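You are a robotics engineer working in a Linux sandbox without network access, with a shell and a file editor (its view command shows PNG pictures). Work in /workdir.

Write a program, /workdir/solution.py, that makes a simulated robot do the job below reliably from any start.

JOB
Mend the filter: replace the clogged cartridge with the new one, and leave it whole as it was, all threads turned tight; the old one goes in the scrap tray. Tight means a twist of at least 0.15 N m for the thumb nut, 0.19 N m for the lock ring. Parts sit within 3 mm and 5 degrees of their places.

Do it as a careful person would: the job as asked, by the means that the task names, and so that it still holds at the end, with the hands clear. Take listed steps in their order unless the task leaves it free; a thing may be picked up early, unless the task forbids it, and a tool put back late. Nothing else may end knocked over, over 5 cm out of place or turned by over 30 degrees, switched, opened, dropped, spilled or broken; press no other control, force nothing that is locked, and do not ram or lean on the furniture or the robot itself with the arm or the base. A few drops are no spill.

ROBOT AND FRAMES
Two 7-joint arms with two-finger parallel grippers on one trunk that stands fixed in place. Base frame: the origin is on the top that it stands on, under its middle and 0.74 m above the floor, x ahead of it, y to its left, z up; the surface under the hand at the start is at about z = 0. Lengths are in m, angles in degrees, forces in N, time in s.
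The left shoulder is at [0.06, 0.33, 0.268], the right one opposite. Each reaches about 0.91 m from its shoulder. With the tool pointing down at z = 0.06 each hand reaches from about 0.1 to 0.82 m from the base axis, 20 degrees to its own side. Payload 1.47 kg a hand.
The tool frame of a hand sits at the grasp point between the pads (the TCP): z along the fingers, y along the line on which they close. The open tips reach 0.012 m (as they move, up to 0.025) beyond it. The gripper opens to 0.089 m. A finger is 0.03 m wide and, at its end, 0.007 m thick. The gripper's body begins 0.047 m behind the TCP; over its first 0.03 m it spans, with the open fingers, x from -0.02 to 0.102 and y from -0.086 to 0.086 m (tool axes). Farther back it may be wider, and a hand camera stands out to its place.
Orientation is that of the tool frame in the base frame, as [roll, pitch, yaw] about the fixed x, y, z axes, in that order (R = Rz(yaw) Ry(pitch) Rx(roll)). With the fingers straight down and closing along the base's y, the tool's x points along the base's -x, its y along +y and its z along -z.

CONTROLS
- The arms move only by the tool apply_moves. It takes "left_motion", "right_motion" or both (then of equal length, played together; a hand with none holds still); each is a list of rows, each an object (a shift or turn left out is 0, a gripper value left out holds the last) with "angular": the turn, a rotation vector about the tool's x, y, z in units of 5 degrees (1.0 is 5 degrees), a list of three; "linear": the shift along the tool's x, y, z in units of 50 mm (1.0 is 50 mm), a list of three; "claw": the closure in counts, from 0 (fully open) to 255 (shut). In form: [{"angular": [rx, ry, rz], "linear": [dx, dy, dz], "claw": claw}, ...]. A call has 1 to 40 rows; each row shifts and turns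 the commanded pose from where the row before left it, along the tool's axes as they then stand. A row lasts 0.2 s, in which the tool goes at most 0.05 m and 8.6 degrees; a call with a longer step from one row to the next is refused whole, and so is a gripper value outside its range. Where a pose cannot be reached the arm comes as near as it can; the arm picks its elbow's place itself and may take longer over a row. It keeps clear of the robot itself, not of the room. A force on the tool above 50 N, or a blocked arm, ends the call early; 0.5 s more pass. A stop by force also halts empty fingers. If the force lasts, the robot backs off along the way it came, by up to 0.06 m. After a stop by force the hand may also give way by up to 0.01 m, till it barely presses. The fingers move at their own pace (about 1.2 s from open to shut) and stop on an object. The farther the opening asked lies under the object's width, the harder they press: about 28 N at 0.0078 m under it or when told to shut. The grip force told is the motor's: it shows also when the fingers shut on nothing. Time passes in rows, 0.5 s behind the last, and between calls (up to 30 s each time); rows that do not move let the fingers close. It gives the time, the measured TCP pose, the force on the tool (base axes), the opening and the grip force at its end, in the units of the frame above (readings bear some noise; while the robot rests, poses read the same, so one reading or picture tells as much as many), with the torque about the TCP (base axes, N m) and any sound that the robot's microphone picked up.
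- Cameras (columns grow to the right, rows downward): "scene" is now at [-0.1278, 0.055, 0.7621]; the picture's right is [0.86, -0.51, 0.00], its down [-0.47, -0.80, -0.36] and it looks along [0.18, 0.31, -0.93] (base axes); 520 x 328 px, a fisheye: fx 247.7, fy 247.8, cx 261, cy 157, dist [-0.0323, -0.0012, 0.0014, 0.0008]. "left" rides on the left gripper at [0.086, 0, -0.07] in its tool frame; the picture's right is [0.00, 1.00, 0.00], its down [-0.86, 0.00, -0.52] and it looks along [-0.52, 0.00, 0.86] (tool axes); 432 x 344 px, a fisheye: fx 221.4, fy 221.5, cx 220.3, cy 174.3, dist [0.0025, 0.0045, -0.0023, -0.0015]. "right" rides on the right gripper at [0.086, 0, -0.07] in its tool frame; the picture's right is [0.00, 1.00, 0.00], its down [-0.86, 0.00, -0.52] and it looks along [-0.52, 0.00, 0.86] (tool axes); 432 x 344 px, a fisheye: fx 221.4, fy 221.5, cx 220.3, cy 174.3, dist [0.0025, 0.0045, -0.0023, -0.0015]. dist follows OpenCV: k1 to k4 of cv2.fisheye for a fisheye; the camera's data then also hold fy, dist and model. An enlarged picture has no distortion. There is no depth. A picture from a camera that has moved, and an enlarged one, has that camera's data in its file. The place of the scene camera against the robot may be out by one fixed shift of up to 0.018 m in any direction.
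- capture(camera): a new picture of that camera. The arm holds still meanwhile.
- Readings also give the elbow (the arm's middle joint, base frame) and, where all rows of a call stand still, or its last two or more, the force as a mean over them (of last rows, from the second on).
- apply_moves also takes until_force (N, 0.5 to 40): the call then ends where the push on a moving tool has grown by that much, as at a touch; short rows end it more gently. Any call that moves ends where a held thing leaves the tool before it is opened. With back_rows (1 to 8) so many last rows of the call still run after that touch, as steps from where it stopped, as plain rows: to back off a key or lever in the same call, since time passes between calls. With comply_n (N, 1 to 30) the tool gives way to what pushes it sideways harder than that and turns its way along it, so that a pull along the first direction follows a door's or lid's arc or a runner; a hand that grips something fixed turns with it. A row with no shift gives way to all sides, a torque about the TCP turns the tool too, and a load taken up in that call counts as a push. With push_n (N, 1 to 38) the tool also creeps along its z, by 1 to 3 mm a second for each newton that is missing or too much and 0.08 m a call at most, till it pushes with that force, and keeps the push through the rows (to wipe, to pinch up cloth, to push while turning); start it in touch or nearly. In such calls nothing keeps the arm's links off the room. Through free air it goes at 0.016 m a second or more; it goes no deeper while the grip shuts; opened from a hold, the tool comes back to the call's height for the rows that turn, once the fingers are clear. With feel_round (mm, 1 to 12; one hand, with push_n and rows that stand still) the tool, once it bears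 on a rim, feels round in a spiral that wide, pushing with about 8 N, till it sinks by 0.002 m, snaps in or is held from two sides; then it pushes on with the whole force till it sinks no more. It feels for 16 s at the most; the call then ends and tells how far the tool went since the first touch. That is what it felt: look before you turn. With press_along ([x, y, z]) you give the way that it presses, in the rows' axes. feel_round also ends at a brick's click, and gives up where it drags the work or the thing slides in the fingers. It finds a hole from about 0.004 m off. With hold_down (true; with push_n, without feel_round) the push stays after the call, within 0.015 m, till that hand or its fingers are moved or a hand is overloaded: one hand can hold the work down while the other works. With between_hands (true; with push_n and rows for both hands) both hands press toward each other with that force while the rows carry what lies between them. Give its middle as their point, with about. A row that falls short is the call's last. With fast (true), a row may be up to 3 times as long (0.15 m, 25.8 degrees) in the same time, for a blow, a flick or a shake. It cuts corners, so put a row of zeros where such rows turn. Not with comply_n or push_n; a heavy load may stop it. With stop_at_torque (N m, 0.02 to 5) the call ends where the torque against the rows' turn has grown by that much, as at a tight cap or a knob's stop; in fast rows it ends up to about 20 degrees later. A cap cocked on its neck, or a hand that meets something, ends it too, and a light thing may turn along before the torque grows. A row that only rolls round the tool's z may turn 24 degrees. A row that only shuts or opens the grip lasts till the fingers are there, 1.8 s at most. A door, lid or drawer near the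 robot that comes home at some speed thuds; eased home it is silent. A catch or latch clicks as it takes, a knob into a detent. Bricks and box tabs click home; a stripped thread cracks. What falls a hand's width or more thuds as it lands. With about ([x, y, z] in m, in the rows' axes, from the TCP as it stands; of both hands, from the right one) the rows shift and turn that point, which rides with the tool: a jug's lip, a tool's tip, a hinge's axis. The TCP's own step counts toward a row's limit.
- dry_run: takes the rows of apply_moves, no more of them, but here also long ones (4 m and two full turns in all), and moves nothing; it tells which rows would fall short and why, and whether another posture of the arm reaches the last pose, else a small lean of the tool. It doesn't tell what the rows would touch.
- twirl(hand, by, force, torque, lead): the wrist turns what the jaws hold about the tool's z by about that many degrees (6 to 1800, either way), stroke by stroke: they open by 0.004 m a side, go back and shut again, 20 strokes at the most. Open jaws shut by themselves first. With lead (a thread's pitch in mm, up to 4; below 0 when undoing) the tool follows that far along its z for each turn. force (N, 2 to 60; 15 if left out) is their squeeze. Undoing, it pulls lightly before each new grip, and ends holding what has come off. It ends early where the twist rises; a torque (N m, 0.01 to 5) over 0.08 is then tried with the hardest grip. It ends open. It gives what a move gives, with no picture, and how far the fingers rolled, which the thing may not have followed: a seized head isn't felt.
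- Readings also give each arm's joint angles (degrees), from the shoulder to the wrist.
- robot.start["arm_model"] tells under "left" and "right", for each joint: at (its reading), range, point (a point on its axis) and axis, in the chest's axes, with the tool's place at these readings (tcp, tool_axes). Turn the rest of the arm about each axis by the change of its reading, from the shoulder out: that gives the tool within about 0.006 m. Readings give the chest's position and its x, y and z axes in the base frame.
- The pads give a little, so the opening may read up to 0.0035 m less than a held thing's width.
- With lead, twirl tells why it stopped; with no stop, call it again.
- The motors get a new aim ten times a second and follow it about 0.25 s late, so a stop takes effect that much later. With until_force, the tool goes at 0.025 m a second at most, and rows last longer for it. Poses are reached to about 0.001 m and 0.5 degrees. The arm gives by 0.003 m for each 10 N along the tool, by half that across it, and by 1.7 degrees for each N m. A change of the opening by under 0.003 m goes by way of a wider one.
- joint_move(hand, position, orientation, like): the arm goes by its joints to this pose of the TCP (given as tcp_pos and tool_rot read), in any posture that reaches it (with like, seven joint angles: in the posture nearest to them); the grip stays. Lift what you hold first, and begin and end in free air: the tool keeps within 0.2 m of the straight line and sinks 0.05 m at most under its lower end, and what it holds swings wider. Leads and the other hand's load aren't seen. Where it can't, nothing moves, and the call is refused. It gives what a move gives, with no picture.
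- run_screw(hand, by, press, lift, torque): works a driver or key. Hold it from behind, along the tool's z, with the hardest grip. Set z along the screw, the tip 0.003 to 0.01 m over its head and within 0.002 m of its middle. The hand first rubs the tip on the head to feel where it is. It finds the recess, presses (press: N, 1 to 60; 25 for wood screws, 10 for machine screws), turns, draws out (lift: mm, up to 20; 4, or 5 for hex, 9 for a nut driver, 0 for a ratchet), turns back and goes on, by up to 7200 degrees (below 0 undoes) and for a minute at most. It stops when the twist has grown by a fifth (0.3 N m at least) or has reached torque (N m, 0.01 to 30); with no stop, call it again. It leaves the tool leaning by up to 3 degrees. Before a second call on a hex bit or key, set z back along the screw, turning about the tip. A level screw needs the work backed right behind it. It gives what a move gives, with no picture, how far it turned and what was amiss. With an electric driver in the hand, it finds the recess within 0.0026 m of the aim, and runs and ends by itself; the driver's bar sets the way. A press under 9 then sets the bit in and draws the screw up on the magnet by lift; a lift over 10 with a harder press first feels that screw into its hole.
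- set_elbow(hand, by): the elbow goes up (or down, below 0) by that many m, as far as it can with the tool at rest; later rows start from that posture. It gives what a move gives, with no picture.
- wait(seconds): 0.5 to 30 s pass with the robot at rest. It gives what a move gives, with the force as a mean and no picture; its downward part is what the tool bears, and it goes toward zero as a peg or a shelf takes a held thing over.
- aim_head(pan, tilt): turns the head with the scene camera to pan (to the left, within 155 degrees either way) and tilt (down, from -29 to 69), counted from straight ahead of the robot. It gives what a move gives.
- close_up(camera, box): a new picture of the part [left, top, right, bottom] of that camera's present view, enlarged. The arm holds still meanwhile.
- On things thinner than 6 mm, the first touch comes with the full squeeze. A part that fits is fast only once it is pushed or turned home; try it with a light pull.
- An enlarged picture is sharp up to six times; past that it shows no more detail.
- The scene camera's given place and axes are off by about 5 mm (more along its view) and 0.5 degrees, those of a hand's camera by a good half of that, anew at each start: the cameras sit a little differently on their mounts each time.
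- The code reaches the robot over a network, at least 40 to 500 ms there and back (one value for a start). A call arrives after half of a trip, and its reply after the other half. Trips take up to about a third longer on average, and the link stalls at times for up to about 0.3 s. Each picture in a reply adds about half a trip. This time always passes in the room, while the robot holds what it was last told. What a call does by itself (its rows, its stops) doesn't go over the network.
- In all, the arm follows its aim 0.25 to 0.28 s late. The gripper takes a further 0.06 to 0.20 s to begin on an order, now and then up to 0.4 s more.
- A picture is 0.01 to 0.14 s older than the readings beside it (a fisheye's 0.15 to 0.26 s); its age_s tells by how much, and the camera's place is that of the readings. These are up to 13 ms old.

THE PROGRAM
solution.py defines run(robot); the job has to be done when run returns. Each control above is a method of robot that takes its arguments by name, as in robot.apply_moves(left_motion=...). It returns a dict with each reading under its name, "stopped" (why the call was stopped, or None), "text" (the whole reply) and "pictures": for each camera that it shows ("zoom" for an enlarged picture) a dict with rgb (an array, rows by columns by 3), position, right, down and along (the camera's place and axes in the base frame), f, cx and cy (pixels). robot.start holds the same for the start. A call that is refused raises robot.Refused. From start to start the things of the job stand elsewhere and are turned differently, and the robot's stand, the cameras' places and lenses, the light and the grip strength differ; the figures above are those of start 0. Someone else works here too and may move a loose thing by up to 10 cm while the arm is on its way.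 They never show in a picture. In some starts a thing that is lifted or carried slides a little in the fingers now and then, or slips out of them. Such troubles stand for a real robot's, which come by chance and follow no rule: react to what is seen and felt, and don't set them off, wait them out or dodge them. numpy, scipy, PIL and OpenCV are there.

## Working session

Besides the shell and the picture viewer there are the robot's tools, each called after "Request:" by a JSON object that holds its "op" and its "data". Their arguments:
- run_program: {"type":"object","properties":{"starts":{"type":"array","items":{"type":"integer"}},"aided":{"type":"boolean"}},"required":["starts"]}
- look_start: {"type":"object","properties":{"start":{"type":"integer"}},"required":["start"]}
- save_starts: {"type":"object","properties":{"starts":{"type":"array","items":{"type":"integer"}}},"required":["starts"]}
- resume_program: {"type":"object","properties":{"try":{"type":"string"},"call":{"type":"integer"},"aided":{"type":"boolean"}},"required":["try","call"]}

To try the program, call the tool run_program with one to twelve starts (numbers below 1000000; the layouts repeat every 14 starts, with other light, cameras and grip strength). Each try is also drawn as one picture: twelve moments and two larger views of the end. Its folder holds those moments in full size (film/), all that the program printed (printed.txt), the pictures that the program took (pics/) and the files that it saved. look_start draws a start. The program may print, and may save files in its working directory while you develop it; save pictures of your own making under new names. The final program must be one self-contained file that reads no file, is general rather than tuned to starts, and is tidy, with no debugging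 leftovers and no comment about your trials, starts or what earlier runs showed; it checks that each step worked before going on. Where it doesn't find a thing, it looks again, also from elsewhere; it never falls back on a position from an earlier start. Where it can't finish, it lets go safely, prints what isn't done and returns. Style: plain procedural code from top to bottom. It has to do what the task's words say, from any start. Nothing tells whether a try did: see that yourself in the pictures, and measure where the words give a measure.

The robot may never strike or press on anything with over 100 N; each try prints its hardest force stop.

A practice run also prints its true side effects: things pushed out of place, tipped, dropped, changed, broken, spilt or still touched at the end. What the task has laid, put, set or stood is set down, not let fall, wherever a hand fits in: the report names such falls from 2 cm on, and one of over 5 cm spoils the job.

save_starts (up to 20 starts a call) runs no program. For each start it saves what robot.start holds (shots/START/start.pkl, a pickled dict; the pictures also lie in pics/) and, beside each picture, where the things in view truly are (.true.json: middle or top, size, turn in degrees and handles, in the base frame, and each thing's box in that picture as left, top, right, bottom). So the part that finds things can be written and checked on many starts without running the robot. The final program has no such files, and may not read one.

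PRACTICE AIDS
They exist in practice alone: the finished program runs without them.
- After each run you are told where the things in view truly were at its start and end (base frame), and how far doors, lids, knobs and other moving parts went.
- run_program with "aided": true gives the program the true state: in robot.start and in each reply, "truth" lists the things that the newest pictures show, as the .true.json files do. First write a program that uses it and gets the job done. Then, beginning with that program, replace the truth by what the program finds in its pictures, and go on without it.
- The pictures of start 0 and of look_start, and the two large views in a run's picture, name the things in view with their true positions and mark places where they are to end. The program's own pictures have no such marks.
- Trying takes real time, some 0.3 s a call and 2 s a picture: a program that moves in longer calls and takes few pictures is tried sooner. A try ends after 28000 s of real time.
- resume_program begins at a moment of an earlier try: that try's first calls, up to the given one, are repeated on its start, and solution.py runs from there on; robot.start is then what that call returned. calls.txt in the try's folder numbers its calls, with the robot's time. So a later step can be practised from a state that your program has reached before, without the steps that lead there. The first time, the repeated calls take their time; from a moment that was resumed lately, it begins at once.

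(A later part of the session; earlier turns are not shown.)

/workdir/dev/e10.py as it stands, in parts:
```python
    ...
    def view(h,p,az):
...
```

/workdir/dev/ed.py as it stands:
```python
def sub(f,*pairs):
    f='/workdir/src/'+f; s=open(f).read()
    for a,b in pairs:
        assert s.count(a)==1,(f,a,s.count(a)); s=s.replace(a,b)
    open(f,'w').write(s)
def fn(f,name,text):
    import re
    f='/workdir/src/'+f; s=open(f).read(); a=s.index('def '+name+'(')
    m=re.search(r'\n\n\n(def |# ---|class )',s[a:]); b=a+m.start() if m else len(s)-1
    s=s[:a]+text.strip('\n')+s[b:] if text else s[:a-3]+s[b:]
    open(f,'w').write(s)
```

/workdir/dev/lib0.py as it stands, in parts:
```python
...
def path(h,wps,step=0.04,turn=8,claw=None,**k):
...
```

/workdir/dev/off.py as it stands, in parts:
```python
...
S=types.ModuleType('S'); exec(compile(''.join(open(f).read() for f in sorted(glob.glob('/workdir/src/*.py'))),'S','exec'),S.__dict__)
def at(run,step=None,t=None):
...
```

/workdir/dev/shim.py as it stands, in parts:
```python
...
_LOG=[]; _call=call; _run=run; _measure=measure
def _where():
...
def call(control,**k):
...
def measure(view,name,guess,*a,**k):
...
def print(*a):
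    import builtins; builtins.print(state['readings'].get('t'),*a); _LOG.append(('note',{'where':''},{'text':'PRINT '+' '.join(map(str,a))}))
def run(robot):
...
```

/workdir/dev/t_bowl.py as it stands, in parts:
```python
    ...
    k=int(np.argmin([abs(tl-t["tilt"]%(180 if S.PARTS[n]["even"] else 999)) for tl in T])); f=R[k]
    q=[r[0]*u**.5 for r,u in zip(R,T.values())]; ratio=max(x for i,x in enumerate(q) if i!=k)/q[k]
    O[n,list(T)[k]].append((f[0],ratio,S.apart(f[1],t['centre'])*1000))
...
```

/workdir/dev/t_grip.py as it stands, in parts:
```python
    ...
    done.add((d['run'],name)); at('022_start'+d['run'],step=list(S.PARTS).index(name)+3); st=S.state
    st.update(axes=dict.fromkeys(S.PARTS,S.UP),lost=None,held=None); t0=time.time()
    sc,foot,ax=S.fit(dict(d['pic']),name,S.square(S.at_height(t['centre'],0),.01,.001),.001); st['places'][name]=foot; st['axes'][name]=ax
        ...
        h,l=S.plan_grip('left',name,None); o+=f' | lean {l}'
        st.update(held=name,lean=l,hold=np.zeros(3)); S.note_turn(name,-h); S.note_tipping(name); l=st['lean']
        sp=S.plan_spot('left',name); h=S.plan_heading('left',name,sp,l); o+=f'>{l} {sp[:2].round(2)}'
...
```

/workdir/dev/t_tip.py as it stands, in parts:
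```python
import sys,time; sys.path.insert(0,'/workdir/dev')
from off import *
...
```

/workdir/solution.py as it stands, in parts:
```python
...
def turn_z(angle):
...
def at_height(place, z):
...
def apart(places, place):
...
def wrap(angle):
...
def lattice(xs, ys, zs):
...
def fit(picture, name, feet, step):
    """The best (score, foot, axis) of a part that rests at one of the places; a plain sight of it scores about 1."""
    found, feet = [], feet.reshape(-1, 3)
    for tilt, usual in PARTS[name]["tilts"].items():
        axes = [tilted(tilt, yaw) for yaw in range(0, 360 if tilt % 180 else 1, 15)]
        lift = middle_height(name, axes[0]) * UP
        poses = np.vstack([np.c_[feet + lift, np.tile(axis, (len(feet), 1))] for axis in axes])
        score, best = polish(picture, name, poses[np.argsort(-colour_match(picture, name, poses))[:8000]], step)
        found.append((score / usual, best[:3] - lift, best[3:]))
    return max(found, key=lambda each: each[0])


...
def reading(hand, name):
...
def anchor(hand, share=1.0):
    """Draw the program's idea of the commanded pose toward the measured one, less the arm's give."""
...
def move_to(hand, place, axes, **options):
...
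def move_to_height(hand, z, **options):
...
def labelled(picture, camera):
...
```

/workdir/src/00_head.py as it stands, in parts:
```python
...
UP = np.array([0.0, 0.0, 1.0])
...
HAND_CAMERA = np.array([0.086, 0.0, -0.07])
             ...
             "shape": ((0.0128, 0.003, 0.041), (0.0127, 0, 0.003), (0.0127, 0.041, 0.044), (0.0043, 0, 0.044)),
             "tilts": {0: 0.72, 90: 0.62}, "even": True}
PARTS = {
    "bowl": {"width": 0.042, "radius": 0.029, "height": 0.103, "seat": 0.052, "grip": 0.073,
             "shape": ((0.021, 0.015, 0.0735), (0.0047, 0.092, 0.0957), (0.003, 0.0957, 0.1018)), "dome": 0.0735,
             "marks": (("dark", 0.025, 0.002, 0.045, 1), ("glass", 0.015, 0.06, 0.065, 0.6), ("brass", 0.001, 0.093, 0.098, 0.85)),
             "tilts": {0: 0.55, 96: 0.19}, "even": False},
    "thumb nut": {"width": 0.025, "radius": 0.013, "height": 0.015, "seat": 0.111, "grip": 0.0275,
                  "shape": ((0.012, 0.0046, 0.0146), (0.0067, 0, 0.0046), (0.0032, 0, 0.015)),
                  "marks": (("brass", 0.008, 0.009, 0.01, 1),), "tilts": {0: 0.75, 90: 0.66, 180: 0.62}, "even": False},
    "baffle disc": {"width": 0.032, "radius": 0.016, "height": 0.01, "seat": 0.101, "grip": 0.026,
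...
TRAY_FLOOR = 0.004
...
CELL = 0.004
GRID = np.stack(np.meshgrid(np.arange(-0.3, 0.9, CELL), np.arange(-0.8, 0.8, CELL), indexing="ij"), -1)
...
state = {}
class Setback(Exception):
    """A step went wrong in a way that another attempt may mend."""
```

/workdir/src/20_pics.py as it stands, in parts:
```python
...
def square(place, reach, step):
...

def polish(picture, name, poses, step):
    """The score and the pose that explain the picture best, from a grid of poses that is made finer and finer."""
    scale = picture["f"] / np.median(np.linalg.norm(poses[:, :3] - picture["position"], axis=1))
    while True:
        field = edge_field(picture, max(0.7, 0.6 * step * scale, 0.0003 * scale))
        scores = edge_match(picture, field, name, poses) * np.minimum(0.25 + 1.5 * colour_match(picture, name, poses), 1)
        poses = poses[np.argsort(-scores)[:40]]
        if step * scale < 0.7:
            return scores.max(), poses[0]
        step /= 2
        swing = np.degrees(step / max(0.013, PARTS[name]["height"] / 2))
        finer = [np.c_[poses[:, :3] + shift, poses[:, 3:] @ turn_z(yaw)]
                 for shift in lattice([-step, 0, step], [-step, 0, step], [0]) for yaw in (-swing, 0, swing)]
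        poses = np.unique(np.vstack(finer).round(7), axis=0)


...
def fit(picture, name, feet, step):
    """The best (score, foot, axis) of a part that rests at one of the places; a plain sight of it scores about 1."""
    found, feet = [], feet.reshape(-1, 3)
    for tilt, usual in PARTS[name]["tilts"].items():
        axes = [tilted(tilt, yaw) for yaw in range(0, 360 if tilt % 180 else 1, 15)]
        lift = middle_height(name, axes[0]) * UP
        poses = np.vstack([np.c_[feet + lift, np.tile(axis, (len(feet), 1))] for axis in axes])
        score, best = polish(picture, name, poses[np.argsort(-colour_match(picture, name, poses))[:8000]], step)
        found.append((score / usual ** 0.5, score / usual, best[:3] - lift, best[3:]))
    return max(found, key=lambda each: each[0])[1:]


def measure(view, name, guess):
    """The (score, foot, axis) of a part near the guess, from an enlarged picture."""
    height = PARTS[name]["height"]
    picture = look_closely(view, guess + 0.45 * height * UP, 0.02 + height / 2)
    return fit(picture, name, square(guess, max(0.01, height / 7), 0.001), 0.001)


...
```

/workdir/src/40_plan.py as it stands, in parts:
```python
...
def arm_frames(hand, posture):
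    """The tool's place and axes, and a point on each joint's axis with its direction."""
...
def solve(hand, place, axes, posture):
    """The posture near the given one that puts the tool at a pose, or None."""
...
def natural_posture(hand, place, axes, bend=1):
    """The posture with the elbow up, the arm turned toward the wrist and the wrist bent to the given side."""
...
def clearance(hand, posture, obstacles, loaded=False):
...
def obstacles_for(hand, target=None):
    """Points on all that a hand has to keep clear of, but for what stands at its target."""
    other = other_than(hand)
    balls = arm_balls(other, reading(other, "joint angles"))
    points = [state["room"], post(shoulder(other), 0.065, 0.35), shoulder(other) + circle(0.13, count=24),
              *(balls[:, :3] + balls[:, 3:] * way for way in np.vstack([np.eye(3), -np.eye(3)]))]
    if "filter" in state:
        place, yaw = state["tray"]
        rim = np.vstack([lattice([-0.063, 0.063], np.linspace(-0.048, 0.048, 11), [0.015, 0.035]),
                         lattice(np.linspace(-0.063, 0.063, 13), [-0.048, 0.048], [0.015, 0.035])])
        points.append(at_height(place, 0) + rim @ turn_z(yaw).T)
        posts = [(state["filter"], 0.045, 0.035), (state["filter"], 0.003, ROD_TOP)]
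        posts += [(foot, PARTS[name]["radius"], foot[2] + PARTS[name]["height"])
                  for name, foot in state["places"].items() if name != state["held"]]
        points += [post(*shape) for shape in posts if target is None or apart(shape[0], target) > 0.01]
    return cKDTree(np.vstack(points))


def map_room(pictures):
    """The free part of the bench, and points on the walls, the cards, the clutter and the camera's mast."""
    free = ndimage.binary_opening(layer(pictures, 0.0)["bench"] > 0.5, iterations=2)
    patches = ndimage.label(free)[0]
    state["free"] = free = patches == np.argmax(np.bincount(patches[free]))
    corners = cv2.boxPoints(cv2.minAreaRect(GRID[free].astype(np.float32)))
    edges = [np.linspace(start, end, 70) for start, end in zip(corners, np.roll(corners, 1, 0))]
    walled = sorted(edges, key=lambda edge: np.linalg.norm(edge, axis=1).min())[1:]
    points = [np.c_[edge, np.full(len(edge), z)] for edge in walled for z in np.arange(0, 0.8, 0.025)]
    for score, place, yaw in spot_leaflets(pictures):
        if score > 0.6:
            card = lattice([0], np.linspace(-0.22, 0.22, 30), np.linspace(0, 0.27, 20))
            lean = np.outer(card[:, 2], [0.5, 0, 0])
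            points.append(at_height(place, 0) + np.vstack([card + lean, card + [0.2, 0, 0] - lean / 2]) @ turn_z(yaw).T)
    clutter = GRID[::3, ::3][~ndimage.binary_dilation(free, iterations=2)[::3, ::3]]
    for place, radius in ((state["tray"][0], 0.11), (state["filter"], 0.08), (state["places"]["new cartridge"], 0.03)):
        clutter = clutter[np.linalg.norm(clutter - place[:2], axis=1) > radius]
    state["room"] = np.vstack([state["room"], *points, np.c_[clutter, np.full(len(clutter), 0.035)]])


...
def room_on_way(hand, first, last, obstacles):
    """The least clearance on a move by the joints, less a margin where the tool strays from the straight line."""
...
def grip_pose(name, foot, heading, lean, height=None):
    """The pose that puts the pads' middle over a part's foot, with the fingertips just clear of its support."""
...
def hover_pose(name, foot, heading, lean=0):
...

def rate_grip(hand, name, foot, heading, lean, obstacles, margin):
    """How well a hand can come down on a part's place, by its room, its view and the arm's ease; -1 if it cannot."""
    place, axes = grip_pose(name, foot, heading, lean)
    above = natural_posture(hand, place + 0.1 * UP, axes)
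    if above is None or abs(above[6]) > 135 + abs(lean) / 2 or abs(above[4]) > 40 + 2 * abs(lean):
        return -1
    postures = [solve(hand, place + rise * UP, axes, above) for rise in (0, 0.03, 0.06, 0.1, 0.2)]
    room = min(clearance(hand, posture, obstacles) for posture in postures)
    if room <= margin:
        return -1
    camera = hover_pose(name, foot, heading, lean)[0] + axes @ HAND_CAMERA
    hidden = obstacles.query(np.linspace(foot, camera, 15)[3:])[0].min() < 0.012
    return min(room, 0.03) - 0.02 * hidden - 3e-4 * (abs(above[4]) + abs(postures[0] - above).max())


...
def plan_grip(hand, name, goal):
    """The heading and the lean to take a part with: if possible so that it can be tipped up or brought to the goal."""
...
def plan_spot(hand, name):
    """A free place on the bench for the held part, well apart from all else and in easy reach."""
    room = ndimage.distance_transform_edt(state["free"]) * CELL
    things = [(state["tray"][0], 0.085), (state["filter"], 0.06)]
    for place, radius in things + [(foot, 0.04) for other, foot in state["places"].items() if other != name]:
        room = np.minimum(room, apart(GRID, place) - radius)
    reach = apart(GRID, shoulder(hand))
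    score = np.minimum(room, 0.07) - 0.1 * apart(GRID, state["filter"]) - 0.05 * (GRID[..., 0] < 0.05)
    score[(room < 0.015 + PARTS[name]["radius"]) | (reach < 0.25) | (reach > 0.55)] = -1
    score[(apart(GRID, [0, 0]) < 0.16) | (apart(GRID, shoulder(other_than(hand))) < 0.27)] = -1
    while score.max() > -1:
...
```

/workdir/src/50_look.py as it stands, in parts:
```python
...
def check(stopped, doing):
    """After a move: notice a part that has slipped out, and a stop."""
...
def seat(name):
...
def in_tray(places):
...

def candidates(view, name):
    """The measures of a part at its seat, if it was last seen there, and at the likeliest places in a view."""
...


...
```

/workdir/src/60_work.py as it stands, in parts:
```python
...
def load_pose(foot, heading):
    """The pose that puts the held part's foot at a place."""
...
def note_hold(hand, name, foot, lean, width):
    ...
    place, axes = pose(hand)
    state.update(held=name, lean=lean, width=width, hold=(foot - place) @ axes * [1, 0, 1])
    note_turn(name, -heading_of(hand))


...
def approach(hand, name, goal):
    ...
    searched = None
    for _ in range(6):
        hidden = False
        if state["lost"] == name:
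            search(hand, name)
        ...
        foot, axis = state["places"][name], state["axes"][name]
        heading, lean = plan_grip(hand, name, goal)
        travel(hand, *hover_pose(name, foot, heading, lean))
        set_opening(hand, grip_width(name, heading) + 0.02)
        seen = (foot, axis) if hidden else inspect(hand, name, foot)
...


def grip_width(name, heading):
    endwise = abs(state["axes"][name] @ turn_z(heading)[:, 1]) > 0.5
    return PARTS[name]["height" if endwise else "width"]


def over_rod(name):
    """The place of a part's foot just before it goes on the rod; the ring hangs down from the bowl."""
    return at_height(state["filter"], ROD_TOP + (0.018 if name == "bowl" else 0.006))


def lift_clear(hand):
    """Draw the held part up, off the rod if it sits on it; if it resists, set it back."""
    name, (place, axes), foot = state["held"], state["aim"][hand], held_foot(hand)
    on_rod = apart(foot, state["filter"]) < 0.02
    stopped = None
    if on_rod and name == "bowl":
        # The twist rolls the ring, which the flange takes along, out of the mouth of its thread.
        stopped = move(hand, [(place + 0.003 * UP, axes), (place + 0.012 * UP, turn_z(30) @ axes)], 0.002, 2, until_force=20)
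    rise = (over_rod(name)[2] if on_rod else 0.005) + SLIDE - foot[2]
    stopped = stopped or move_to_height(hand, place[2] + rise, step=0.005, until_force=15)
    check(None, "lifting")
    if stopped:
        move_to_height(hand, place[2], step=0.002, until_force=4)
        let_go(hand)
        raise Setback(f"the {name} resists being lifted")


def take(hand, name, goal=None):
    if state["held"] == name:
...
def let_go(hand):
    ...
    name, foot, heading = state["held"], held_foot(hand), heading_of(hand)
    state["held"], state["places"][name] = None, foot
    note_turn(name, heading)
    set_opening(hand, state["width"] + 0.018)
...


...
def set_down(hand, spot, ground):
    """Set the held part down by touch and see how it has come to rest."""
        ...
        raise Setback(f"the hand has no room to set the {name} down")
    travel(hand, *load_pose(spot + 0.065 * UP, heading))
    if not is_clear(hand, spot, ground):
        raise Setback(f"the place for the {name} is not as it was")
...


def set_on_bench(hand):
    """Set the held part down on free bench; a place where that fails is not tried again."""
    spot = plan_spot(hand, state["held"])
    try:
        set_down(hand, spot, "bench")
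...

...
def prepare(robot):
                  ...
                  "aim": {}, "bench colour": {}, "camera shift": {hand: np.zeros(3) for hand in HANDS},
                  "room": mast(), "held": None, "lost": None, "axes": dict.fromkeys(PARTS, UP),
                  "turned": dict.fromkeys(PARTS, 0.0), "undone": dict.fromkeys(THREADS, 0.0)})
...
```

View /workdir/pics/m.png

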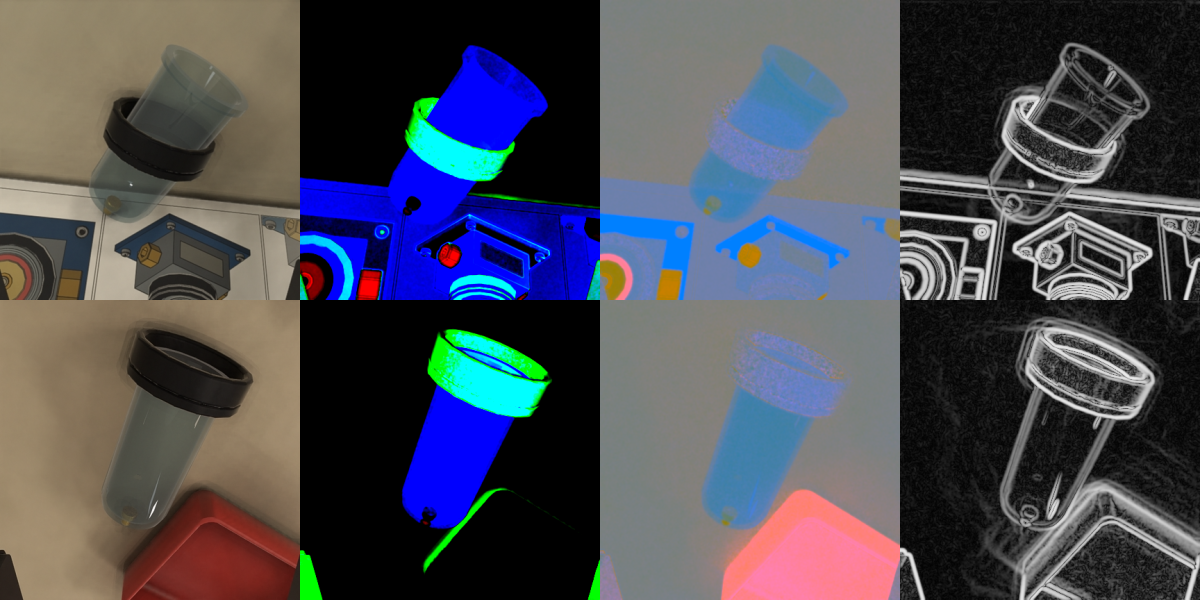

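```bash
cd /workdir && cat > /tmp/e.py <<'EOF'
import sys; sys.path.insert(0,'/workdir/dev')
from ed import *
sub('00_head.py',('0.065, 0.6)','0.065, 0.8)'),('0.098, 0.85)','0.098, 0.5)'),('96: 0.19','96: 0.3'))
sub('20_pics.py',('''def polish(picture, name, poses, step):''','''def polish(picture, name, poses, step, swing):'''),
('''        step /= 2
        swing = np.degrees(step / max(0.013, PARTS[name]["height"] / 2))
''','''        step, swing = step / 2, swing / 2
'''),
('''    found, feet = [], feet.reshape(-1, 3)
''','''    found, feet, swing = [], feet.reshape(-1, 3), min(np.degrees(4 * step / PARTS[name]["height"]), 15)
'''),
('''range(0, 360 if tilt % 180 else 1, 15)''','''np.arange(0, 360 if tilt % 180 else 1, swing)'''),
('[:8000]], step)','[:8000]], step, swing)'),
('''        found.append((score / usual ** 0.5, score / usual, best[:3] - lift, best[3:]))
    return max(found, key=lambda each: each[0])[1:]''','''        found.append((score / usual, best[:3] - lift, best[3:]))
    return max(found, key=lambda each: each[0])'''),
('''    return fit(picture, name, square(guess, max(0.01, height / 7), 0.001), 0.001)''','''    step = max(0.001, height / 60)
    return fit(picture, name, square(guess, 10 * step, step), step)'''))
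EOF
python /tmp/e.py; sed -i 's/q=\[r\[0\]\*u\*\*.5 for/q=[r[0] for/; s/S.square(S.at_height(t\[.centre.\],0),.012,.001),.001)/S.square(S.at_height(t["centre"],0),10*(s:=max(.001,S.PARTS[n]["height"]\/60)),s),s)/' dev/t_bowl.py; time python dev/t_bowl.py
```

```text
('bowl', 0) 24 score [0.9  0.92 0.95 0.95] 1.0 ratio [0.77 0.78 0.8  0.84] err [1.3 1.4 1.4 1.4]
('thumb nut', 0) 20 score [0.99 1.   1.01 1.01] 1.02 ratio [0.69 0.69 0.7  0.7 ] err [1.3 1.5 1.8 1.9]
('baffle disc', 0) 40 score [0.94 0.94 0.94 0.95] 1.0 ratio [0.55 0.56 0.57 0.59] err [1.9 2.1 2.1 2.4]
('old cartridge', 0) 20 score [0.22 0.24 0.31 0.41] 1.01 ratio [0.65 0.65 0.79 1.06] err [ 8.2  8.5  9.  10. ]
('thumb nut', 180) 11 score [1.11 1.12 1.13 1.14] 1.16 ratio [0.87 0.87 0.87 0.88] err [1.6 1.8 1.9 2.4]
('new cartridge', 90) 24 score [0.56 0.78 1.08 1.1 ] 1.19 ratio [0.33 0.33 0.33 0.34] err [1.8 1.8 2.5 2.5]
('bowl', 96) 15 score [0.74 0.76 0.76 0.78] 0.87 ratio [0.17 0.18 0.19 0.23] err [1.7 1.8 1.9 2.4]
('thumb nut', 90) 8 score [0.84 0.86 0.89 0.9 ] 0.91 ratio [0.47 0.49 0.52 0.53] err [1.6 1.8 1.8 2.1]
('old cartridge', 90) 19 score [0.59 0.96 0.99 1.01] 1.07 ratio [0.39 0.41 0.41 0.52] err [1.8 2.  2.1 2.3]
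('new cartridge', 0) 6 score [0.25 0.48 1.02 1.03] 1.03 ratio [0.49 0.52 0.58 1.5 ] err [1.5 1.5 2.9 7.5]
real	1m13.049s
user	1m10.987s
sys	0m2.080s
```

```bash
cd /workdir && cat > /tmp/e.py <<'EOF'
import sys; sys.path.insert(0,'/workdir/dev')
from ed import *
sub('00_head.py',('{0: 0.72, 90: 0.62}','{0: 0.72, 90: 0.68}'),('{0: 0.75, 90: 0.66, 180: 0.62}','{0: 0.75, 90: 0.62, 180: 0.6}'))
fn('40_plan.py','rate_grip','''
def grip_width(name, heading):
    if state["held"] == name:
        return state["width"]
    endwise = abs(state["axes"][name] @ turn_z(heading)[:, 1]) > 0.5
    return PARTS[name]["height" if endwise else "width"]


def out_of_sight(camera, places, obstacles):
    return obstacles.query(np.linspace(places, camera, 20)[3:], distance_upper_bound=0.02)[0].min(0) < 0.013


def rate_grip(hand, name, foot, heading, lean, obstacles, margin):
    """How well a hand can come down on a part's place, by its room, its view and the arm's ease; -1 if it cannot."""
    place, axes = grip_pose(name, foot, heading, lean)
    above = natural_posture(hand, place + 0.1 * UP, axes)
    if above is None or abs(above[6]) > 135 + abs(lean) / 2 or abs(above[4]) > 40 + 2 * abs(lean):
        return -1
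    postures = [solve(hand, place + rise * UP, axes, above) for rise in (0, 0.03, 0.06, 0.1, 0.2)]
    tips = lattice([-0.01, 0.01], [-1, 1], [0, 0.018]) * [1, grip_width(name, heading) / 2 + 0.0135, 1]
    room = min(obstacles.query(place + tips @ axes.T)[0].min() - 0.007, *(clearance(hand, each, obstacles) for each in postures))
    failures = sum(apart(tried, foot) < 0.01 and abs(wrap(np.subtract(angles, [heading, lean]))).max() < 10
                   for tried, *angles in state["tried"])
    if room <= margin or failures > 1:
        return -1
    hidden = out_of_sight(hover_pose(name, foot, heading, lean)[0] + axes @ HAND_CAMERA, foot, obstacles)
    return min(room, 0.03) - 0.02 * hidden - 3e-4 * (abs(above[4]) + abs(postures[0] - above).max())
''')
fn('60_work.py','grip_width','')
sub('40_plan.py',('''    things = [(state["tray"][0], 0.085), (state["filter"], 0.06)]
''','''    things = [(state["tray"][0], 0.085), (state["filter"], 0.06)] + [(tried, 0) for tried, *_ in state["tried"]]
'''))
sub('60_work.py',('''        heading, lean = plan_grip(hand, name, goal)
''','''        heading, lean = plan_grip(hand, name, goal)
        state["tried"].append((foot, heading, lean))
'''),('state.update(held=name, lean=lean, width=width,','state.update(held=name, tried=[], lean=lean, width=width,'),
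('''    state["held"], state["places"][name] = None, foot
''','''    state["held"], state["tried"], state["places"][name] = None, [], foot
'''),
('''    travel(hand, *load_pose(spot + 0.065 * UP, heading))
    if not is_clear''','''    state["tried"].append((spot, heading, state["lean"]))
    travel(hand, *load_pose(spot + 0.065 * UP, heading))
    if state["lean"] < 20 and not is_clear'''),
('"held": None, "lost": None,','"held": None, "lost": None, "tried": [],'),('for _ in range(6):\n        try:\n            return step','for _ in range(9):\n        try:\n            return step'))
fn('60_work.py','set_on_bench','''
def set_on_bench(hand):
    set_down(hand, plan_spot(hand, state["held"]), "bench")
''')
fn('50_look.py','travel','''
def move_joints(hand, place, axes, posture, splits):
    """Go to a pose by the joints, in halves if the whole way is refused; False if that fails too."""
    try:
        reply = call("joint_move", hand=hand, position=place.tolist(), like=posture.tolist(),
                     orientation=Rotation.from_matrix(axes).as_euler("xyz", degrees=True).tolist())
    except state["robot"].Refused:
        middle = (reading(hand, "joint angles") + posture) / 2
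        return splits > 0 and move_joints(hand, *arm_frames(hand, middle)[:2], middle, splits - 1) \\
            and move_joints(hand, place, axes, posture, splits - 1)
    anchor(hand)
    check(reply["stopped"], "travelling")
    return True


def travel(hand, place, axes, bend=1):
    """Go to a pose through free air, as high as the things on the way demand."""
    obstacles = obstacles_for(hand)
    start, start_axes = state["aim"][hand]
    first, ways = reading(hand, "joint angles"), []
    for z in max(start[2], place[2], 0.13) + np.arange(0, 0.25, 0.02):
        risen = solve(hand, at_height(start, z), start_axes, first)
        first, last = first if risen is None else risen, natural_posture(hand, at_height(place, z), axes, bend)
        if last is not None:
            ways.append((min(room_on_way(hand, first, last, obstacles), 0.015), z, last))
    for room, z, posture in sorted(ways, key=lambda way: 0.02 * way[1] - way[0])[:6]:
        if z > state["aim"][hand][0][2] + 0.003:
            stopped = move_to_height(hand, z)
            check(stopped != "out of reach" and stopped, "rising")
        if move_joints(hand, at_height(place, z), axes, posture, 2 if room > 0 else 0):
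            if z > place[2] + 0.003:
                check(move_to(hand, place, axes), "coming down")
            return
    raise Setback("the arm finds no way to its goal")
''')
fn('50_look.py','candidates','''
def resting_places(view, name):
    """Where in a view a lost part may be: on the bench as it was mapped, close to the filter or the mast, or in the tray."""
    half = PARTS[name]["width"] / 2
    cells = ndimage.binary_dilation(state["free"], iterations=2) | in_tray(GRID)
    for place in (state["filter"], [0, 0]):
        cells = (cells | (apart(GRID, place) < 0.1)) & (apart(GRID, place) > 0.025 + half)
    for other, foot in state["places"].items():
        cells &= (other == name) | (apart(GRID, foot) > 0.008 + half)
    cells = GRID[cells & (apart(GRID, view["position"]) < 0.33)]
    feet = np.c_[cells, TRAY_FLOOR * in_tray(cells)]
    return feet[~out_of_sight(view["position"], feet + half * UP, obstacles_for(view["camera"]))]


def candidates(view, name):
    """The measures of a part at its seat, if it was last seen there, and at the likeliest places in a view."""
    if apart(state["places"][name], state["filter"]) < 0.03:
        yield measure(view, name, seat(name))[0], seat(name), UP
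    feet = resting_places(view, name)
    for _ in range(3):
        score, foot, _ = fit(view, name, feet, CELL)
        if score < 0.35:
            return
        yield measure(view, name, foot)
        feet = feet[apart(feet, foot) > 0.025]
''')
sub('40_plan.py',('if name != state["held"]]','if name not in (state["held"], state["lost"])]'),
('''    state["free"] = free = patches == np.argmax(np.bincount(patches[free]))
''','''    free = patches == np.argmax(np.bincount(patches[free]))
    state["free"] = free = free | (apart(GRID, state["places"]["new cartridge"]) < 0.025)
'''))
EOF
python /tmp/e.py; cat >> dev/shim.py <<'EOF'
_mj=move_joints
def move_joints(hand,place,axes,posture,splits):
    f=_sys._getframe(1)
    if f.f_locals.get('room',1)<0.005: _LOG.append(('note',{'where':''},{'text':f'ROOM {f.f_locals["room"]:.3f} {_where()[-50:]} {place.round(2)} {reading(hand,"joint angles").round()}>{posture.round()}'}))
    return _mj(hand,place,axes,posture,splits)
EOF
sed -i "s/builtins.print(state\['readings'\].get('t'),\*a)/builtins.print(state['readings'].get('t'),*[str(x)[:90] for x in a])/" dev/shim.py
cat src/*.py dev/shim.py dev/e13.py > solution.py; python -m py_compile solution.py
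sed -i 's/st.update(axes=dict.fromkeys(S.PARTS,S.UP),lost=None,held=None)/st.update(axes=dict.fromkeys(S.PARTS,S.UP),lost=None,held=None,tried=[])/; s/st.update(held=name,lean=l,/st.update(width=S.grip_width(name,h),held=name,lean=l,/' dev/t_grip.py; python dev/t_grip.py | cut -c1-120
cat > /tmp/t.py <<'EOF'
import sys,time; sys.path.insert(0,'/workdir/dev')
from off import *
for tt in (1014,1024,1036.5):
    L=at('023_start39',t=tt); st=S.state; st.update(lost='bowl',tried=[]); t=0
    for n,k,r in L:
        t=r.get('t',t)
        if t>tt: break
        if n=='capture': v=S.labelled(r['pictures']['left'],'left') if 'left' in r['pictures'] else None
    t0=time.time(); feet=S.resting_places(v,'bowl')
    for i in range(2):
        s,f,a=S.fit(v,'bowl',feet,.004); print(round(s,2),f.round(3),a.round(2),round(time.time()-t0,1)); feet=feet[S.apart(feet,f)>.025]
EOF
python /tmp/t.py
```

```text
15 thumb [0.16 0.14] t180 | lean -35>45 [0.28 0.06] | lean -35>45 [0.2  0.12] 3s
15 new c [0.33 0.27] t90 | lean -35>45 [0.4  0.09] 1s
16 bowl [0.4 0.1] t98 | lean -15>-15 [0.38 0.08] | lean -35>45 [0.38 0.08] 2s
16 thumb [0.3  0.07] t90 | lean 0>0 [0.3  0.03] | lean -35>45 [0.3  0.03] 1s
17 new c [0.17 0.16] t90 | lean -35>45 [0.2  0.04] 1s
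19 bowl [0.43 0.08] t97 | lean -25>-25 [0.38 0.08] | lean -35>45 [0.38 0.08] 2s
20 bowl [0.31 0.21] t95 | lean 0>0 [0.34 0.14] | lean -35>45 [0.34 0.14] 2s
20 thumb [ 0.2  -0.09] t180 | lean -35>45 [0.4  0.15] | lean -35>45 [ 0.16 -0.05] 3s
20 new c [0.39 0.14] t90 | lean 0>0 [0.46 0.16] | lean -35>45 [0.46 0.16] 2s
22 new c [0.32 0.24] t90 | lean 0>0 [0.36 0.26] | lean -35>45 [0.36 0.26] 2s
23 new c [ 0.24 -0.16] t90 | lean -35>45 [ 0.22 -0.01] 1s
24 thumb [ 0.27 -0.05] t90 | lean 0>0 [ 0.23 -0.08] | lean -35>45 [ 0.26 -0.07] 2s
24 new c [0.07 0.02] t90 | lean -25>-25 [ 0.16 -0.08] | lean -35>45 [ 0.16 -0.08] 3s
27 bowl [0.18 0.15] t96 | lean -15>-15 [0.17 0.09] | lean -35>45 [0.17 0.09] 2s
27 thumb [0.24 0.02] t180 | lean -35>45 [0.25 0.03] | lean -35>45 [0.22 0.04] 2s
27 new c [ 0.37 -0.17] t90 | lean -35>45 [ 0.34 -0.01] 1s
0.95 [0.24  0.073 0.   ] [ 0.59  0.8  -0.1 ] 2.2
0.73 [ 0.209 -0.055  0.   ] [-0.83 -0.55 -0.1 ] 3.6
1.18 [0.241 0.076 0.   ] [ 0.59  0.8  -0.1 ] 2.2
0.8 [ 0.232 -0.091  0.   ] [ 0.71  0.7  -0.1 ] 4.1
0.97 [0.246 0.083 0.   ] [ 0.59  0.8  -0.1 ] 2.5
0.88 [0.229 0.062 0.   ] [ 0.56  0.82 -0.1 ] 4.7
```

```bash
cd /workdir && cat > /tmp/e.py <<'EOF'
import sys; sys.path.insert(0,'/workdir/dev')
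from ed import *
fn('50_look.py','resting_places','''
def resting_places(view, name):
    """Where in a view a lost part may be: on the bench as it was mapped, close to the filter or the mast, or in the tray."""
    half = PARTS[name]["width"] / 2
    ground = state["free"] | in_tray(GRID) | (apart(GRID, state["filter"]) < 0.055) | (apart(GRID, [0, 0]) < 0.08)
    cells = ndimage.distance_transform_edt(ndimage.binary_closing(ground, iterations=3)) * CELL > max(half - 0.013, 0)
    things = [(foot, 0.008) for other, foot in state["places"].items() if other != name]
    for place, radius in things + [(state["filter"], 0.025), ([0, 0], 0.035)]:
        cells &= apart(GRID, place) > radius + half
    cells = GRID[cells & (apart(GRID, view["position"]) < 0.33)]
    feet = np.c_[cells, TRAY_FLOOR * in_tray(cells)]
    return feet[~out_of_sight(view["position"], feet + half * UP, obstacles_for(view["camera"]))]
''')
EOF
python /tmp/e.py; python /tmp/t.py; cat src/*.py dev/shim.py dev/e13.py > solution.py; python -m py_compile solution.py
```

```text
0.95 [0.24  0.073 0.   ] [ 0.59  0.8  -0.1 ] 2.4
0.73 [ 0.209 -0.055  0.   ] [-0.83 -0.55 -0.1 ] 4.0
1.18 [0.241 0.076 0.   ] [ 0.59  0.8  -0.1 ] 2.0
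0.76 [0.2   0.026 0.   ] [-0.87  0.48 -0.1 ] 3.8
0.97 [0.246 0.083 0.   ] [ 0.59  0.8  -0.1 ] 2.0
0.88 [0.229 0.062 0.   ] [ 0.56  0.82 -0.1 ] 3.7
```

Request:
{"op": "run_program", "data": {"starts": [42,45,53,48,49,50,43,54], "aided": true}}

```text
start 42: the program ran to its end; ended at 1523 s after 758 calls; force stops 0; side effects: none; picture: runs/024_start42/film.png
truly, at the start (base frame, m): cartridge middle [0.255, 0.126, 0.022], turned -27.0 degrees; baffle disc middle [0.277, 0.26, 0.106], turned -90.0 degrees; filter bowl middle [0.277, 0.26, 0.104], turned -90.0 degrees; thumb nut middle [0.277, 0.26, 0.118], turned -90.0 degrees; lock ring middle [0.277, 0.26, 0.053], turned -90.0 degrees; clogged cartridge middle [0.277, 0.26, 0.079], turned -90.0 degrees; scrap tray top [0.248, 0.46, 0.004], turned 159.0 degrees; filter leaflet middle [0.472, 0.14, 0.133], turned -77.0 degrees; scrap tray middle [0.248, 0.46, 0.018], turned 159.0 degrees; round locating stop middle [0.259, -0.16, 0.014], turned -90.0 degrees; spacer sleeve middle [0.329, -0.205, 0.016], turned -90.0 degrees
truly, at the end (base frame, m): cartridge middle [0.277, 0.26, 0.079], turned -16.0 degrees; baffle disc middle [0.277, 0.26, 0.106], turned -91.0 degrees; filter bowl middle [0.277, 0.26, 0.103], turned -113.0 degrees; thumb nut middle [0.277, 0.26, 0.118], turned -104.0 degrees; lock ring middle [0.277, 0.26, 0.052], turned -118.0 degrees; clogged cartridge middle [0.256, 0.461, 0.026], turned -90.0 degrees; scrap tray top [0.248, 0.46, 0.004], turned 159.0 degrees; spacer sleeve middle [0.329, -0.265, 0.016], turned -90.0 degrees; rest pad middle [0.261, -0.277, 0.006], turned -90.0 degrees; spacer sleeve middle [0.329, -0.205, 0.016], turned -90.0 degrees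; rest pad middle [0.261, -0.219, 0.006], turned -90.0 degrees; round locating stop middle [0.259, -0.16, 0.014], turned -90.0 degrees; pine rail blank middle [0.184, -0.203, 0.01], turned -90.0 degrees; filter leaflet middle [0.343, -0.035, 0.133], turned -54.0 degrees; scrap tray middle [0.248, 0.46, 0.018], turned 159.0 degrees; jig leaflet middle [0.556, -0.495, 0.133], turned -90.0 degrees
712.9 INJECT new cartridge 7
715.9 Trying again: the new cartridge slipped out of the fingers.
767.4 Trying again: the new cartridge is not where it was set down.
1169.1 INJECT bowl 11
1172.0 Trying again: the bowl slipped out of the fingers.
1523.3 The filter is mended.

start 45: the program ran to its end; ended at 1452 s after 837 calls; force stops 0; side effects: none; picture: runs/024_start45/film.png
truly, at the start (base frame, m): cartridge middle [0.344, 0.337, 0.022], turned 122.0 degrees; baffle disc middle [0.277, 0.26, 0.106], turned -90.0 degrees; filter bowl middle [0.277, 0.26, 0.104], turned -90.0 degrees; thumb nut middle [0.277, 0.26, 0.118], turned -90.0 degrees; lock ring middle [0.277, 0.26, 0.053], turned -90.0 degrees; clogged cartridge middle [0.277, 0.26, 0.079], turned -90.0 degrees; scrap tray top [0.215, 0.421, 0.004], turned 172.0 degrees; filter leaflet middle [0.538, 0.296, 0.133], turned -95.0 degrees; round locating stop middle [0.259, -0.16, 0.014], turned -90.0 degrees; spacer sleeve middle [0.329, -0.205, 0.016], turned -90.0 degrees; scrap tray middle [0.215, 0.421, 0.018], turned 172.0 degrees
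truly, at the end (base frame, m): cartridge middle [0.278, 0.26, 0.079], turned 122.0 degrees; baffle disc middle [0.278, 0.26, 0.106], turned -86.0 degrees; filter bowl middle [0.278, 0.26, 0.104], turned -88.0 degrees; thumb nut middle [0.277, 0.26, 0.118], turned 63.0 degrees; lock ring middle [0.277, 0.26, 0.052], turned -77.0 degrees; clogged cartridge middle [0.216, 0.422, 0.017], turned -114.0 degrees; scrap tray top [0.215, 0.421, 0.004], turned 172.0 degrees; spacer sleeve middle [0.329, -0.265, 0.016], turned -90.0 degrees; rest pad middle [0.261, -0.277, 0.006], turned -90.0 degrees; spacer sleeve middle [0.329, -0.205, 0.016], turned -90.0 degrees; rest pad middle [0.261, -0.219, 0.006], turned -90.0 degrees; round locating stop middle [0.259, -0.16, 0.014], turned -90.0 degrees; pine rail blank middle [0.184, -0.203, 0.01], turned -90.0 degrees; filter leaflet middle [0.538, 0.296, 0.133], turned -95.0 degrees; scrap tray middle [0.215, 0.421, 0.018], turned 172.0 degrees; jig leaflet middle [0.555, -0.495, 0.133], turned -90.0 degrees
509.8 INJECT thumb nut 4
515.7 Trying again: the thumb nut slipped out of the fingers.
571.3 Trying again: stopped while reaching for the thumb nut: stopped in row 4 (left hand): the 
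652.9 Trying again: the thumb nut is not where it seemed to be.
775.8 INJECT old cartridge 6
779.3 Trying again: the old cartridge slipped out of the fingers.
1451.5 The filter is mended.

start 53: the program ran to its end; ended at 746 s after 467 calls; force stops 0; side effects: none; picture: runs/024_start53/film.png
truly, at the start (base frame, m): cartridge middle [0.086, 0.048, 0.022], turned -67.0 degrees; baffle disc middle [0.168, -0.012, 0.106], turned -135.0 degrees; filter bowl middle [0.168, -0.012, 0.104], turned -135.0 degrees; thumb nut middle [0.168, -0.012, 0.118], turned -135.0 degrees; lock ring middle [0.168, -0.012, 0.053], turned -135.0 degrees; clogged cartridge middle [0.168, -0.012, 0.079], turned -135.0 degrees; scrap tray top [0.243, 0.253, 0.004], turned -106.0 degrees; filter leaflet middle [0.388, -0.059, 0.133], turned -144.0 degrees; scrap tray middle [0.243, 0.253, 0.018], turned -106.0 degrees
truly, at the end (base frame, m): cartridge middle [0.24, 0.149, 0.013], turned 131.0 degrees; baffle disc middle [0.401, 0.212, 0.005], turned -135.0 degrees; filter bowl middle [0.239, 0.092, 0.052], turned -95.0 degrees; thumb nut middle [0.347, 0.116, 0.008], turned 5.0 degrees; lock ring middle [0.24, 0.093, 0.009], turned -77.0 degrees; clogged cartridge middle [0.244, 0.255, 0.026], turned -149.0 degrees; scrap tray top [0.244, 0.257, 0.004], turned -106.0 degrees; scrap tray middle [0.244, 0.257, 0.018], turned -106.0 degrees; filter leaflet middle [0.388, -0.059, 0.133], turned -144.0 degrees
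616.2 INJECT new cartridge 7
618.6 Trying again: the new cartridge slipped out of the fingers.
653.0 Trying again: stopped while reaching for the new cartridge: stopped in row 13 (left hand):
663.3 Trying again: stopped while reaching for the new cartridge: stopped in row 13 (left hand):
673.9 Trying again: stopped while reaching for the new cartridge: stopped in row 13 (left hand):
684.3 Trying again: stopped while reaching for the new cartridge: stopped in row 13 (left hand):
694.9 Trying again: stopped while reaching for the new cartridge: stopped in row 13 (left hand):
705.4 Trying again: stopped while reaching for the new cartridge: stopped in row 13 (left hand):
718.8 Trying again: stopped while reaching for the new cartridge: stopped in row 13 (left hand):
729.0 Trying again: stopped while reaching for the new cartridge: stopped in row 13 (left hand):
739.8 Giving up: stopped while reaching for the new cartridge: stopped in row 13 (left hand): th

start 48: the program ran to its end; ended at 1307 s after 677 calls; force stops 0; side effects: none; picture: runs/024_start48/film.png
truly, at the start (base frame, m): cartridge middle [0.134, 0.082, 0.022], turned -13.0 degrees; baffle disc middle [0.238, 0.059, 0.106], turned -135.0 degrees; filter bowl middle [0.238, 0.059, 0.104], turned -135.0 degrees; thumb nut middle [0.238, 0.059, 0.118], turned -135.0 degrees; lock ring middle [0.238, 0.059, 0.053], turned -135.0 degrees; clogged cartridge middle [0.238, 0.059, 0.079], turned -135.0 degrees; scrap tray top [0.214, 0.282, 0.004], turned 171.0 degrees; filter leaflet middle [0.489, -0.013, 0.133], turned -148.0 degrees; scrap tray middle [0.214, 0.282, 0.018], turned 171.0 degrees
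truly, at the end (base frame, m): cartridge middle [0.239, 0.059, 0.079], turned 154.0 degrees; baffle disc middle [0.238, 0.059, 0.106], turned -135.0 degrees; filter bowl middle [0.238, 0.059, 0.104], turned -135.0 degrees; thumb nut middle [0.238, 0.059, 0.118], turned 3.0 degrees; lock ring middle [0.238, 0.059, 0.052], turned -162.0 degrees; clogged cartridge middle [0.217, 0.291, 0.017], turned -8.0 degrees; scrap tray top [0.215, 0.286, 0.004], turned 172.0 degrees; scrap tray middle [0.215, 0.286, 0.018], turned 172.0 degrees; filter leaflet middle [0.489, -0.013, 0.133], turned -148.0 degrees
598.0 INJECT old cartridge 6
601.1 Trying again: the old cartridge slipped out of the fingers.
702.4 INJECT new cartridge 7
705.2 Trying again: the new cartridge slipped out of the fingers.
1306.8 The filter is mended.

start 49: the program ran to its end; ended at 1785 s after 937 calls; force stops 0; side effects: none; picture: runs/024_start49/film.png
truly, at the start (base frame, m): cartridge middle [0.177, 0.235, 0.022], turned 106.0 degrees; baffle disc middle [0.277, 0.16, 0.106], turned -90.0 degrees; filter bowl middle [0.277, 0.16, 0.104], turned -90.0 degrees; thumb nut middle [0.277, 0.16, 0.118], turned -90.0 degrees; lock ring middle [0.277, 0.16, 0.053], turned -90.0 degrees; clogged cartridge middle [0.277, 0.16, 0.079], turned -90.0 degrees; scrap tray top [0.244, 0.387, 0.004], turned -85.0 degrees; filter leaflet middle [0.522, 0.164, 0.133], turned -70.0 degrees; scrap tray middle [0.244, 0.387, 0.018], turned -85.0 degrees
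truly, at the end (base frame, m): cartridge middle [0.375, 0.257, 0.024], turned 115.0 degrees; baffle disc middle [0.232, 0.008, 0.005], turned -174.0 degrees; filter bowl middle [0.336, 0.044, 0.052], turned -60.0 degrees; thumb nut middle [0.164, 0.096, 0.008], turned 25.0 degrees; lock ring middle [0.336, 0.043, 0.009], turned -60.0 degrees; clogged cartridge middle [0.248, 0.389, 0.026], turned -29.0 degrees; scrap tray top [0.244, 0.387, 0.004], turned -85.0 degrees; spacer sleeve middle [0.329, -0.305, 0.016], turned -90.0 degrees; round locating stop middle [0.259, -0.26, 0.014], turned -90.0 degrees; spacer sleeve middle [0.329, -0.365, 0.016], turned -90.0 degrees; rest pad middle [0.261, -0.319, 0.006], turned -90.0 degrees; rest pad middle [0.261, -0.377, 0.006], turned -90.0 degrees; scrap tray middle [0.244, 0.387, 0.018], turned -85.0 degrees; pine rail blank middle [0.184, -0.303, 0.01], turned -90.0 degrees; filter leaflet middle [0.522, 0.165, 0.133], turned -70.0 degrees
545.8 INJECT baffle disc 5
550.5 Trying again: the baffle disc slipped out of the fingers.
680.6 INJECT new cartridge 7
683.5 Trying again: the new cartridge slipped out of the fingers.
812.0 Trying again: the new cartridge cannot be found.
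942.5 Trying again: the new cartridge cannot be found.
1063.6 Trying again: the new cartridge cannot be found.
1180.8 Trying again: the new cartridge cannot be found.
1289.5 Trying again: the new cartridge cannot be found.
1405.6 Trying again: the new cartridge cannot be found.
1526.6 Trying again: the new cartridge cannot be found.
1651.2 Trying again: the new cartridge cannot be found.
1775.2 Giving up: the new cartridge cannot be found. Not done: put in the new cartridge, put the

start 50: the program ran to its end; ended at 1202 s after 691 calls; force stops 0; side effects: none; picture: runs/024_start50/film.png
truly, at the start (base frame, m): cartridge middle [0.264, 0.229, 0.022], turned 44.0 degrees; baffle disc middle [0.277, 0.11, 0.106], turned -90.0 degrees; filter bowl middle [0.277, 0.11, 0.104], turned -90.0 degrees; thumb nut middle [0.277, 0.11, 0.118], turned -90.0 degrees; lock ring middle [0.277, 0.11, 0.053], turned -90.0 degrees; clogged cartridge middle [0.277, 0.11, 0.079], turned -90.0 degrees; scrap tray top [0.264, 0.379, 0.004], turned -86.0 degrees; scrap tray middle [0.264, 0.379, 0.018], turned -86.0 degrees; filter leaflet middle [0.538, 0.196, 0.133], turned -85.0 degrees
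truly, at the end (base frame, m): cartridge middle [0.278, 0.11, 0.079], turned 27.0 degrees; baffle disc middle [0.278, 0.11, 0.106], turned -89.0 degrees; filter bowl middle [0.277, 0.11, 0.104], turned -90.0 degrees; thumb nut middle [0.277, 0.11, 0.118], turned -108.0 degrees; lock ring middle [0.277, 0.11, 0.052], turned -121.0 degrees; clogged cartridge middle [0.269, 0.386, 0.017], turned 106.0 degrees; scrap tray top [0.264, 0.379, 0.004], turned -86.0 degrees; round locating stop middle [0.259, -0.31, 0.014], turned -90.0 degrees; spacer sleeve middle [0.329, -0.355, 0.016], turned -90.0 degrees; scrap tray middle [0.264, 0.379, 0.018], turned -86.0 degrees; rest pad middle [0.261, -0.369, 0.006], turned -90.0 degrees; spacer sleeve middle [0.329, -0.415, 0.016], turned -90.0 degrees; pine rail blank middle [0.184, -0.353, 0.01], turned -90.0 degrees; rest pad middle [0.261, -0.427, 0.006], turned -90.0 degrees; filter leaflet middle [0.538, 0.196, 0.133], turned -85.0 degrees
505.4 INJECT old cartridge 6
508.6 Trying again: the old cartridge slipped out of the fingers.
677.2 INJECT thumb nut 9
679.5 Trying again: the thumb nut slipped out of the fingers.
1202.3 The filter is mended.

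start 43: the program ran to its end; ended at 338 s after 207 calls; force stops 0; side effects: none; picture: runs/024_start43/film.png
truly, at the start (base frame, m): cartridge middle [0.205, 0.36, 0.022], turned 71.0 degrees; baffle disc middle [0.277, 0.26, 0.106], turned -90.0 degrees; filter bowl middle [0.277, 0.26, 0.104], turned -90.0 degrees; thumb nut middle [0.277, 0.26, 0.118], turned -90.0 degrees; lock ring middle [0.277, 0.26, 0.053], turned -90.0 degrees; clogged cartridge middle [0.277, 0.26, 0.079], turned -90.0 degrees; scrap tray top [0.148, 0.493, 0.004], turned -103.0 degrees; filter leaflet middle [0.458, 0.377, 0.133], turned -79.0 degrees; scrap tray middle [0.148, 0.493, 0.018], turned -103.0 degrees
truly, at the end (base frame, m): cartridge middle [0.205, 0.36, 0.022], turned 71.0 degrees; baffle disc middle [0.277, 0.26, 0.106], turned -90.0 degrees; filter bowl middle [0.277, 0.26, 0.104], turned -90.0 degrees; thumb nut middle [0.277, 0.26, 0.118], turned -90.0 degrees; lock ring middle [0.277, 0.259, 0.059], turned -48.0 degrees; clogged cartridge middle [0.277, 0.26, 0.079], turned -90.0 degrees; scrap tray top [0.148, 0.493, 0.004], turned -103.0 degrees; filter leaflet middle [0.458, 0.377, 0.133], turned -79.0 degrees; spacer sleeve middle [0.329, -0.265, 0.016], turned -90.0 degrees; rest pad middle [0.261, -0.277, 0.006], turned -90.0 degrees; spacer sleeve middle [0.329, -0.205, 0.016], turned -90.0 degrees; rest pad middle [0.261, -0.219, 0.006], turned -90.0 degrees; round locating stop middle [0.259, -0.16, 0.014], turned -90.0 degrees; pine rail blank middle [0.184, -0.203, 0.01], turned -90.0 degrees; scrap tray middle [0.148, 0.493, 0.018], turned -103.0 degrees; jig leaflet middle [0.555, -0.495, 0.133], turned -90.0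 degrees
316.0 Trying again: the arm finds no way to its goal.
316.0 Trying again: the arm cannot get at the lock ring.
316.0 Trying again: the arm cannot get at the lock ring.
316.0 Trying again: the arm cannot get at the lock ring.
316.0 Trying again: the arm cannot get at the lock ring.
316.0 Trying again: the arm cannot get at the lock ring.
316.0 Trying again: the arm cannot get at the lock ring.
316.0 Trying again: the arm cannot get at the lock ring.
316.0 Trying again: the arm cannot get at the lock ring.
316.0 Giving up: the arm cannot get at the lock ring. Not done: take off the lock ring and the b

start 54: the program ran to its end; ended at 1111 s after 677 calls; force stops 0; side effects: none; picture: runs/024_start54/film.png
truly, at the start (base frame, m): cartridge middle [0.256, 0.262, 0.022], turned 41.0 degrees; baffle disc middle [0.238, 0.059, 0.106], turned -135.0 degrees; filter bowl middle [0.238, 0.059, 0.104], turned -135.0 degrees; thumb nut middle [0.238, 0.059, 0.118], turned -135.0 degrees; lock ring middle [0.238, 0.059, 0.053], turned -135.0 degrees; clogged cartridge middle [0.238, 0.059, 0.079], turned -135.0 degrees; scrap tray top [0.402, 0.218, 0.004], turned -130.0 degrees; filter leaflet middle [0.488, -0.014, 0.133], turned -119.0 degrees; scrap tray middle [0.402, 0.218, 0.018], turned -130.0 degrees
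truly, at the end (base frame, m): cartridge middle [0.239, 0.058, 0.079], turned -4.0 degrees; baffle disc middle [0.238, 0.059, 0.106], turned -136.0 degrees; filter bowl middle [0.238, 0.058, 0.104], turned 1.0 degrees; thumb nut middle [0.238, 0.059, 0.118], turned 54.0 degrees; lock ring middle [0.238, 0.059, 0.052], turned -44.0 degrees; clogged cartridge middle [0.408, 0.224, 0.026], turned 150.0 degrees; scrap tray top [0.402, 0.218, 0.004], turned -130.0 degrees; scrap tray middle [0.402, 0.218, 0.018], turned -130.0 degrees; filter leaflet middle [0.494, -0.018, 0.133], turned -121.0 degrees
267.3 INJECT bowl 2
269.6 Trying again: the bowl slipped out of the fingers.
491.2 INJECT thumb nut 4
493.7 Trying again: the thumb nut slipped out of the fingers.
1111.2 The filter is mended.
```

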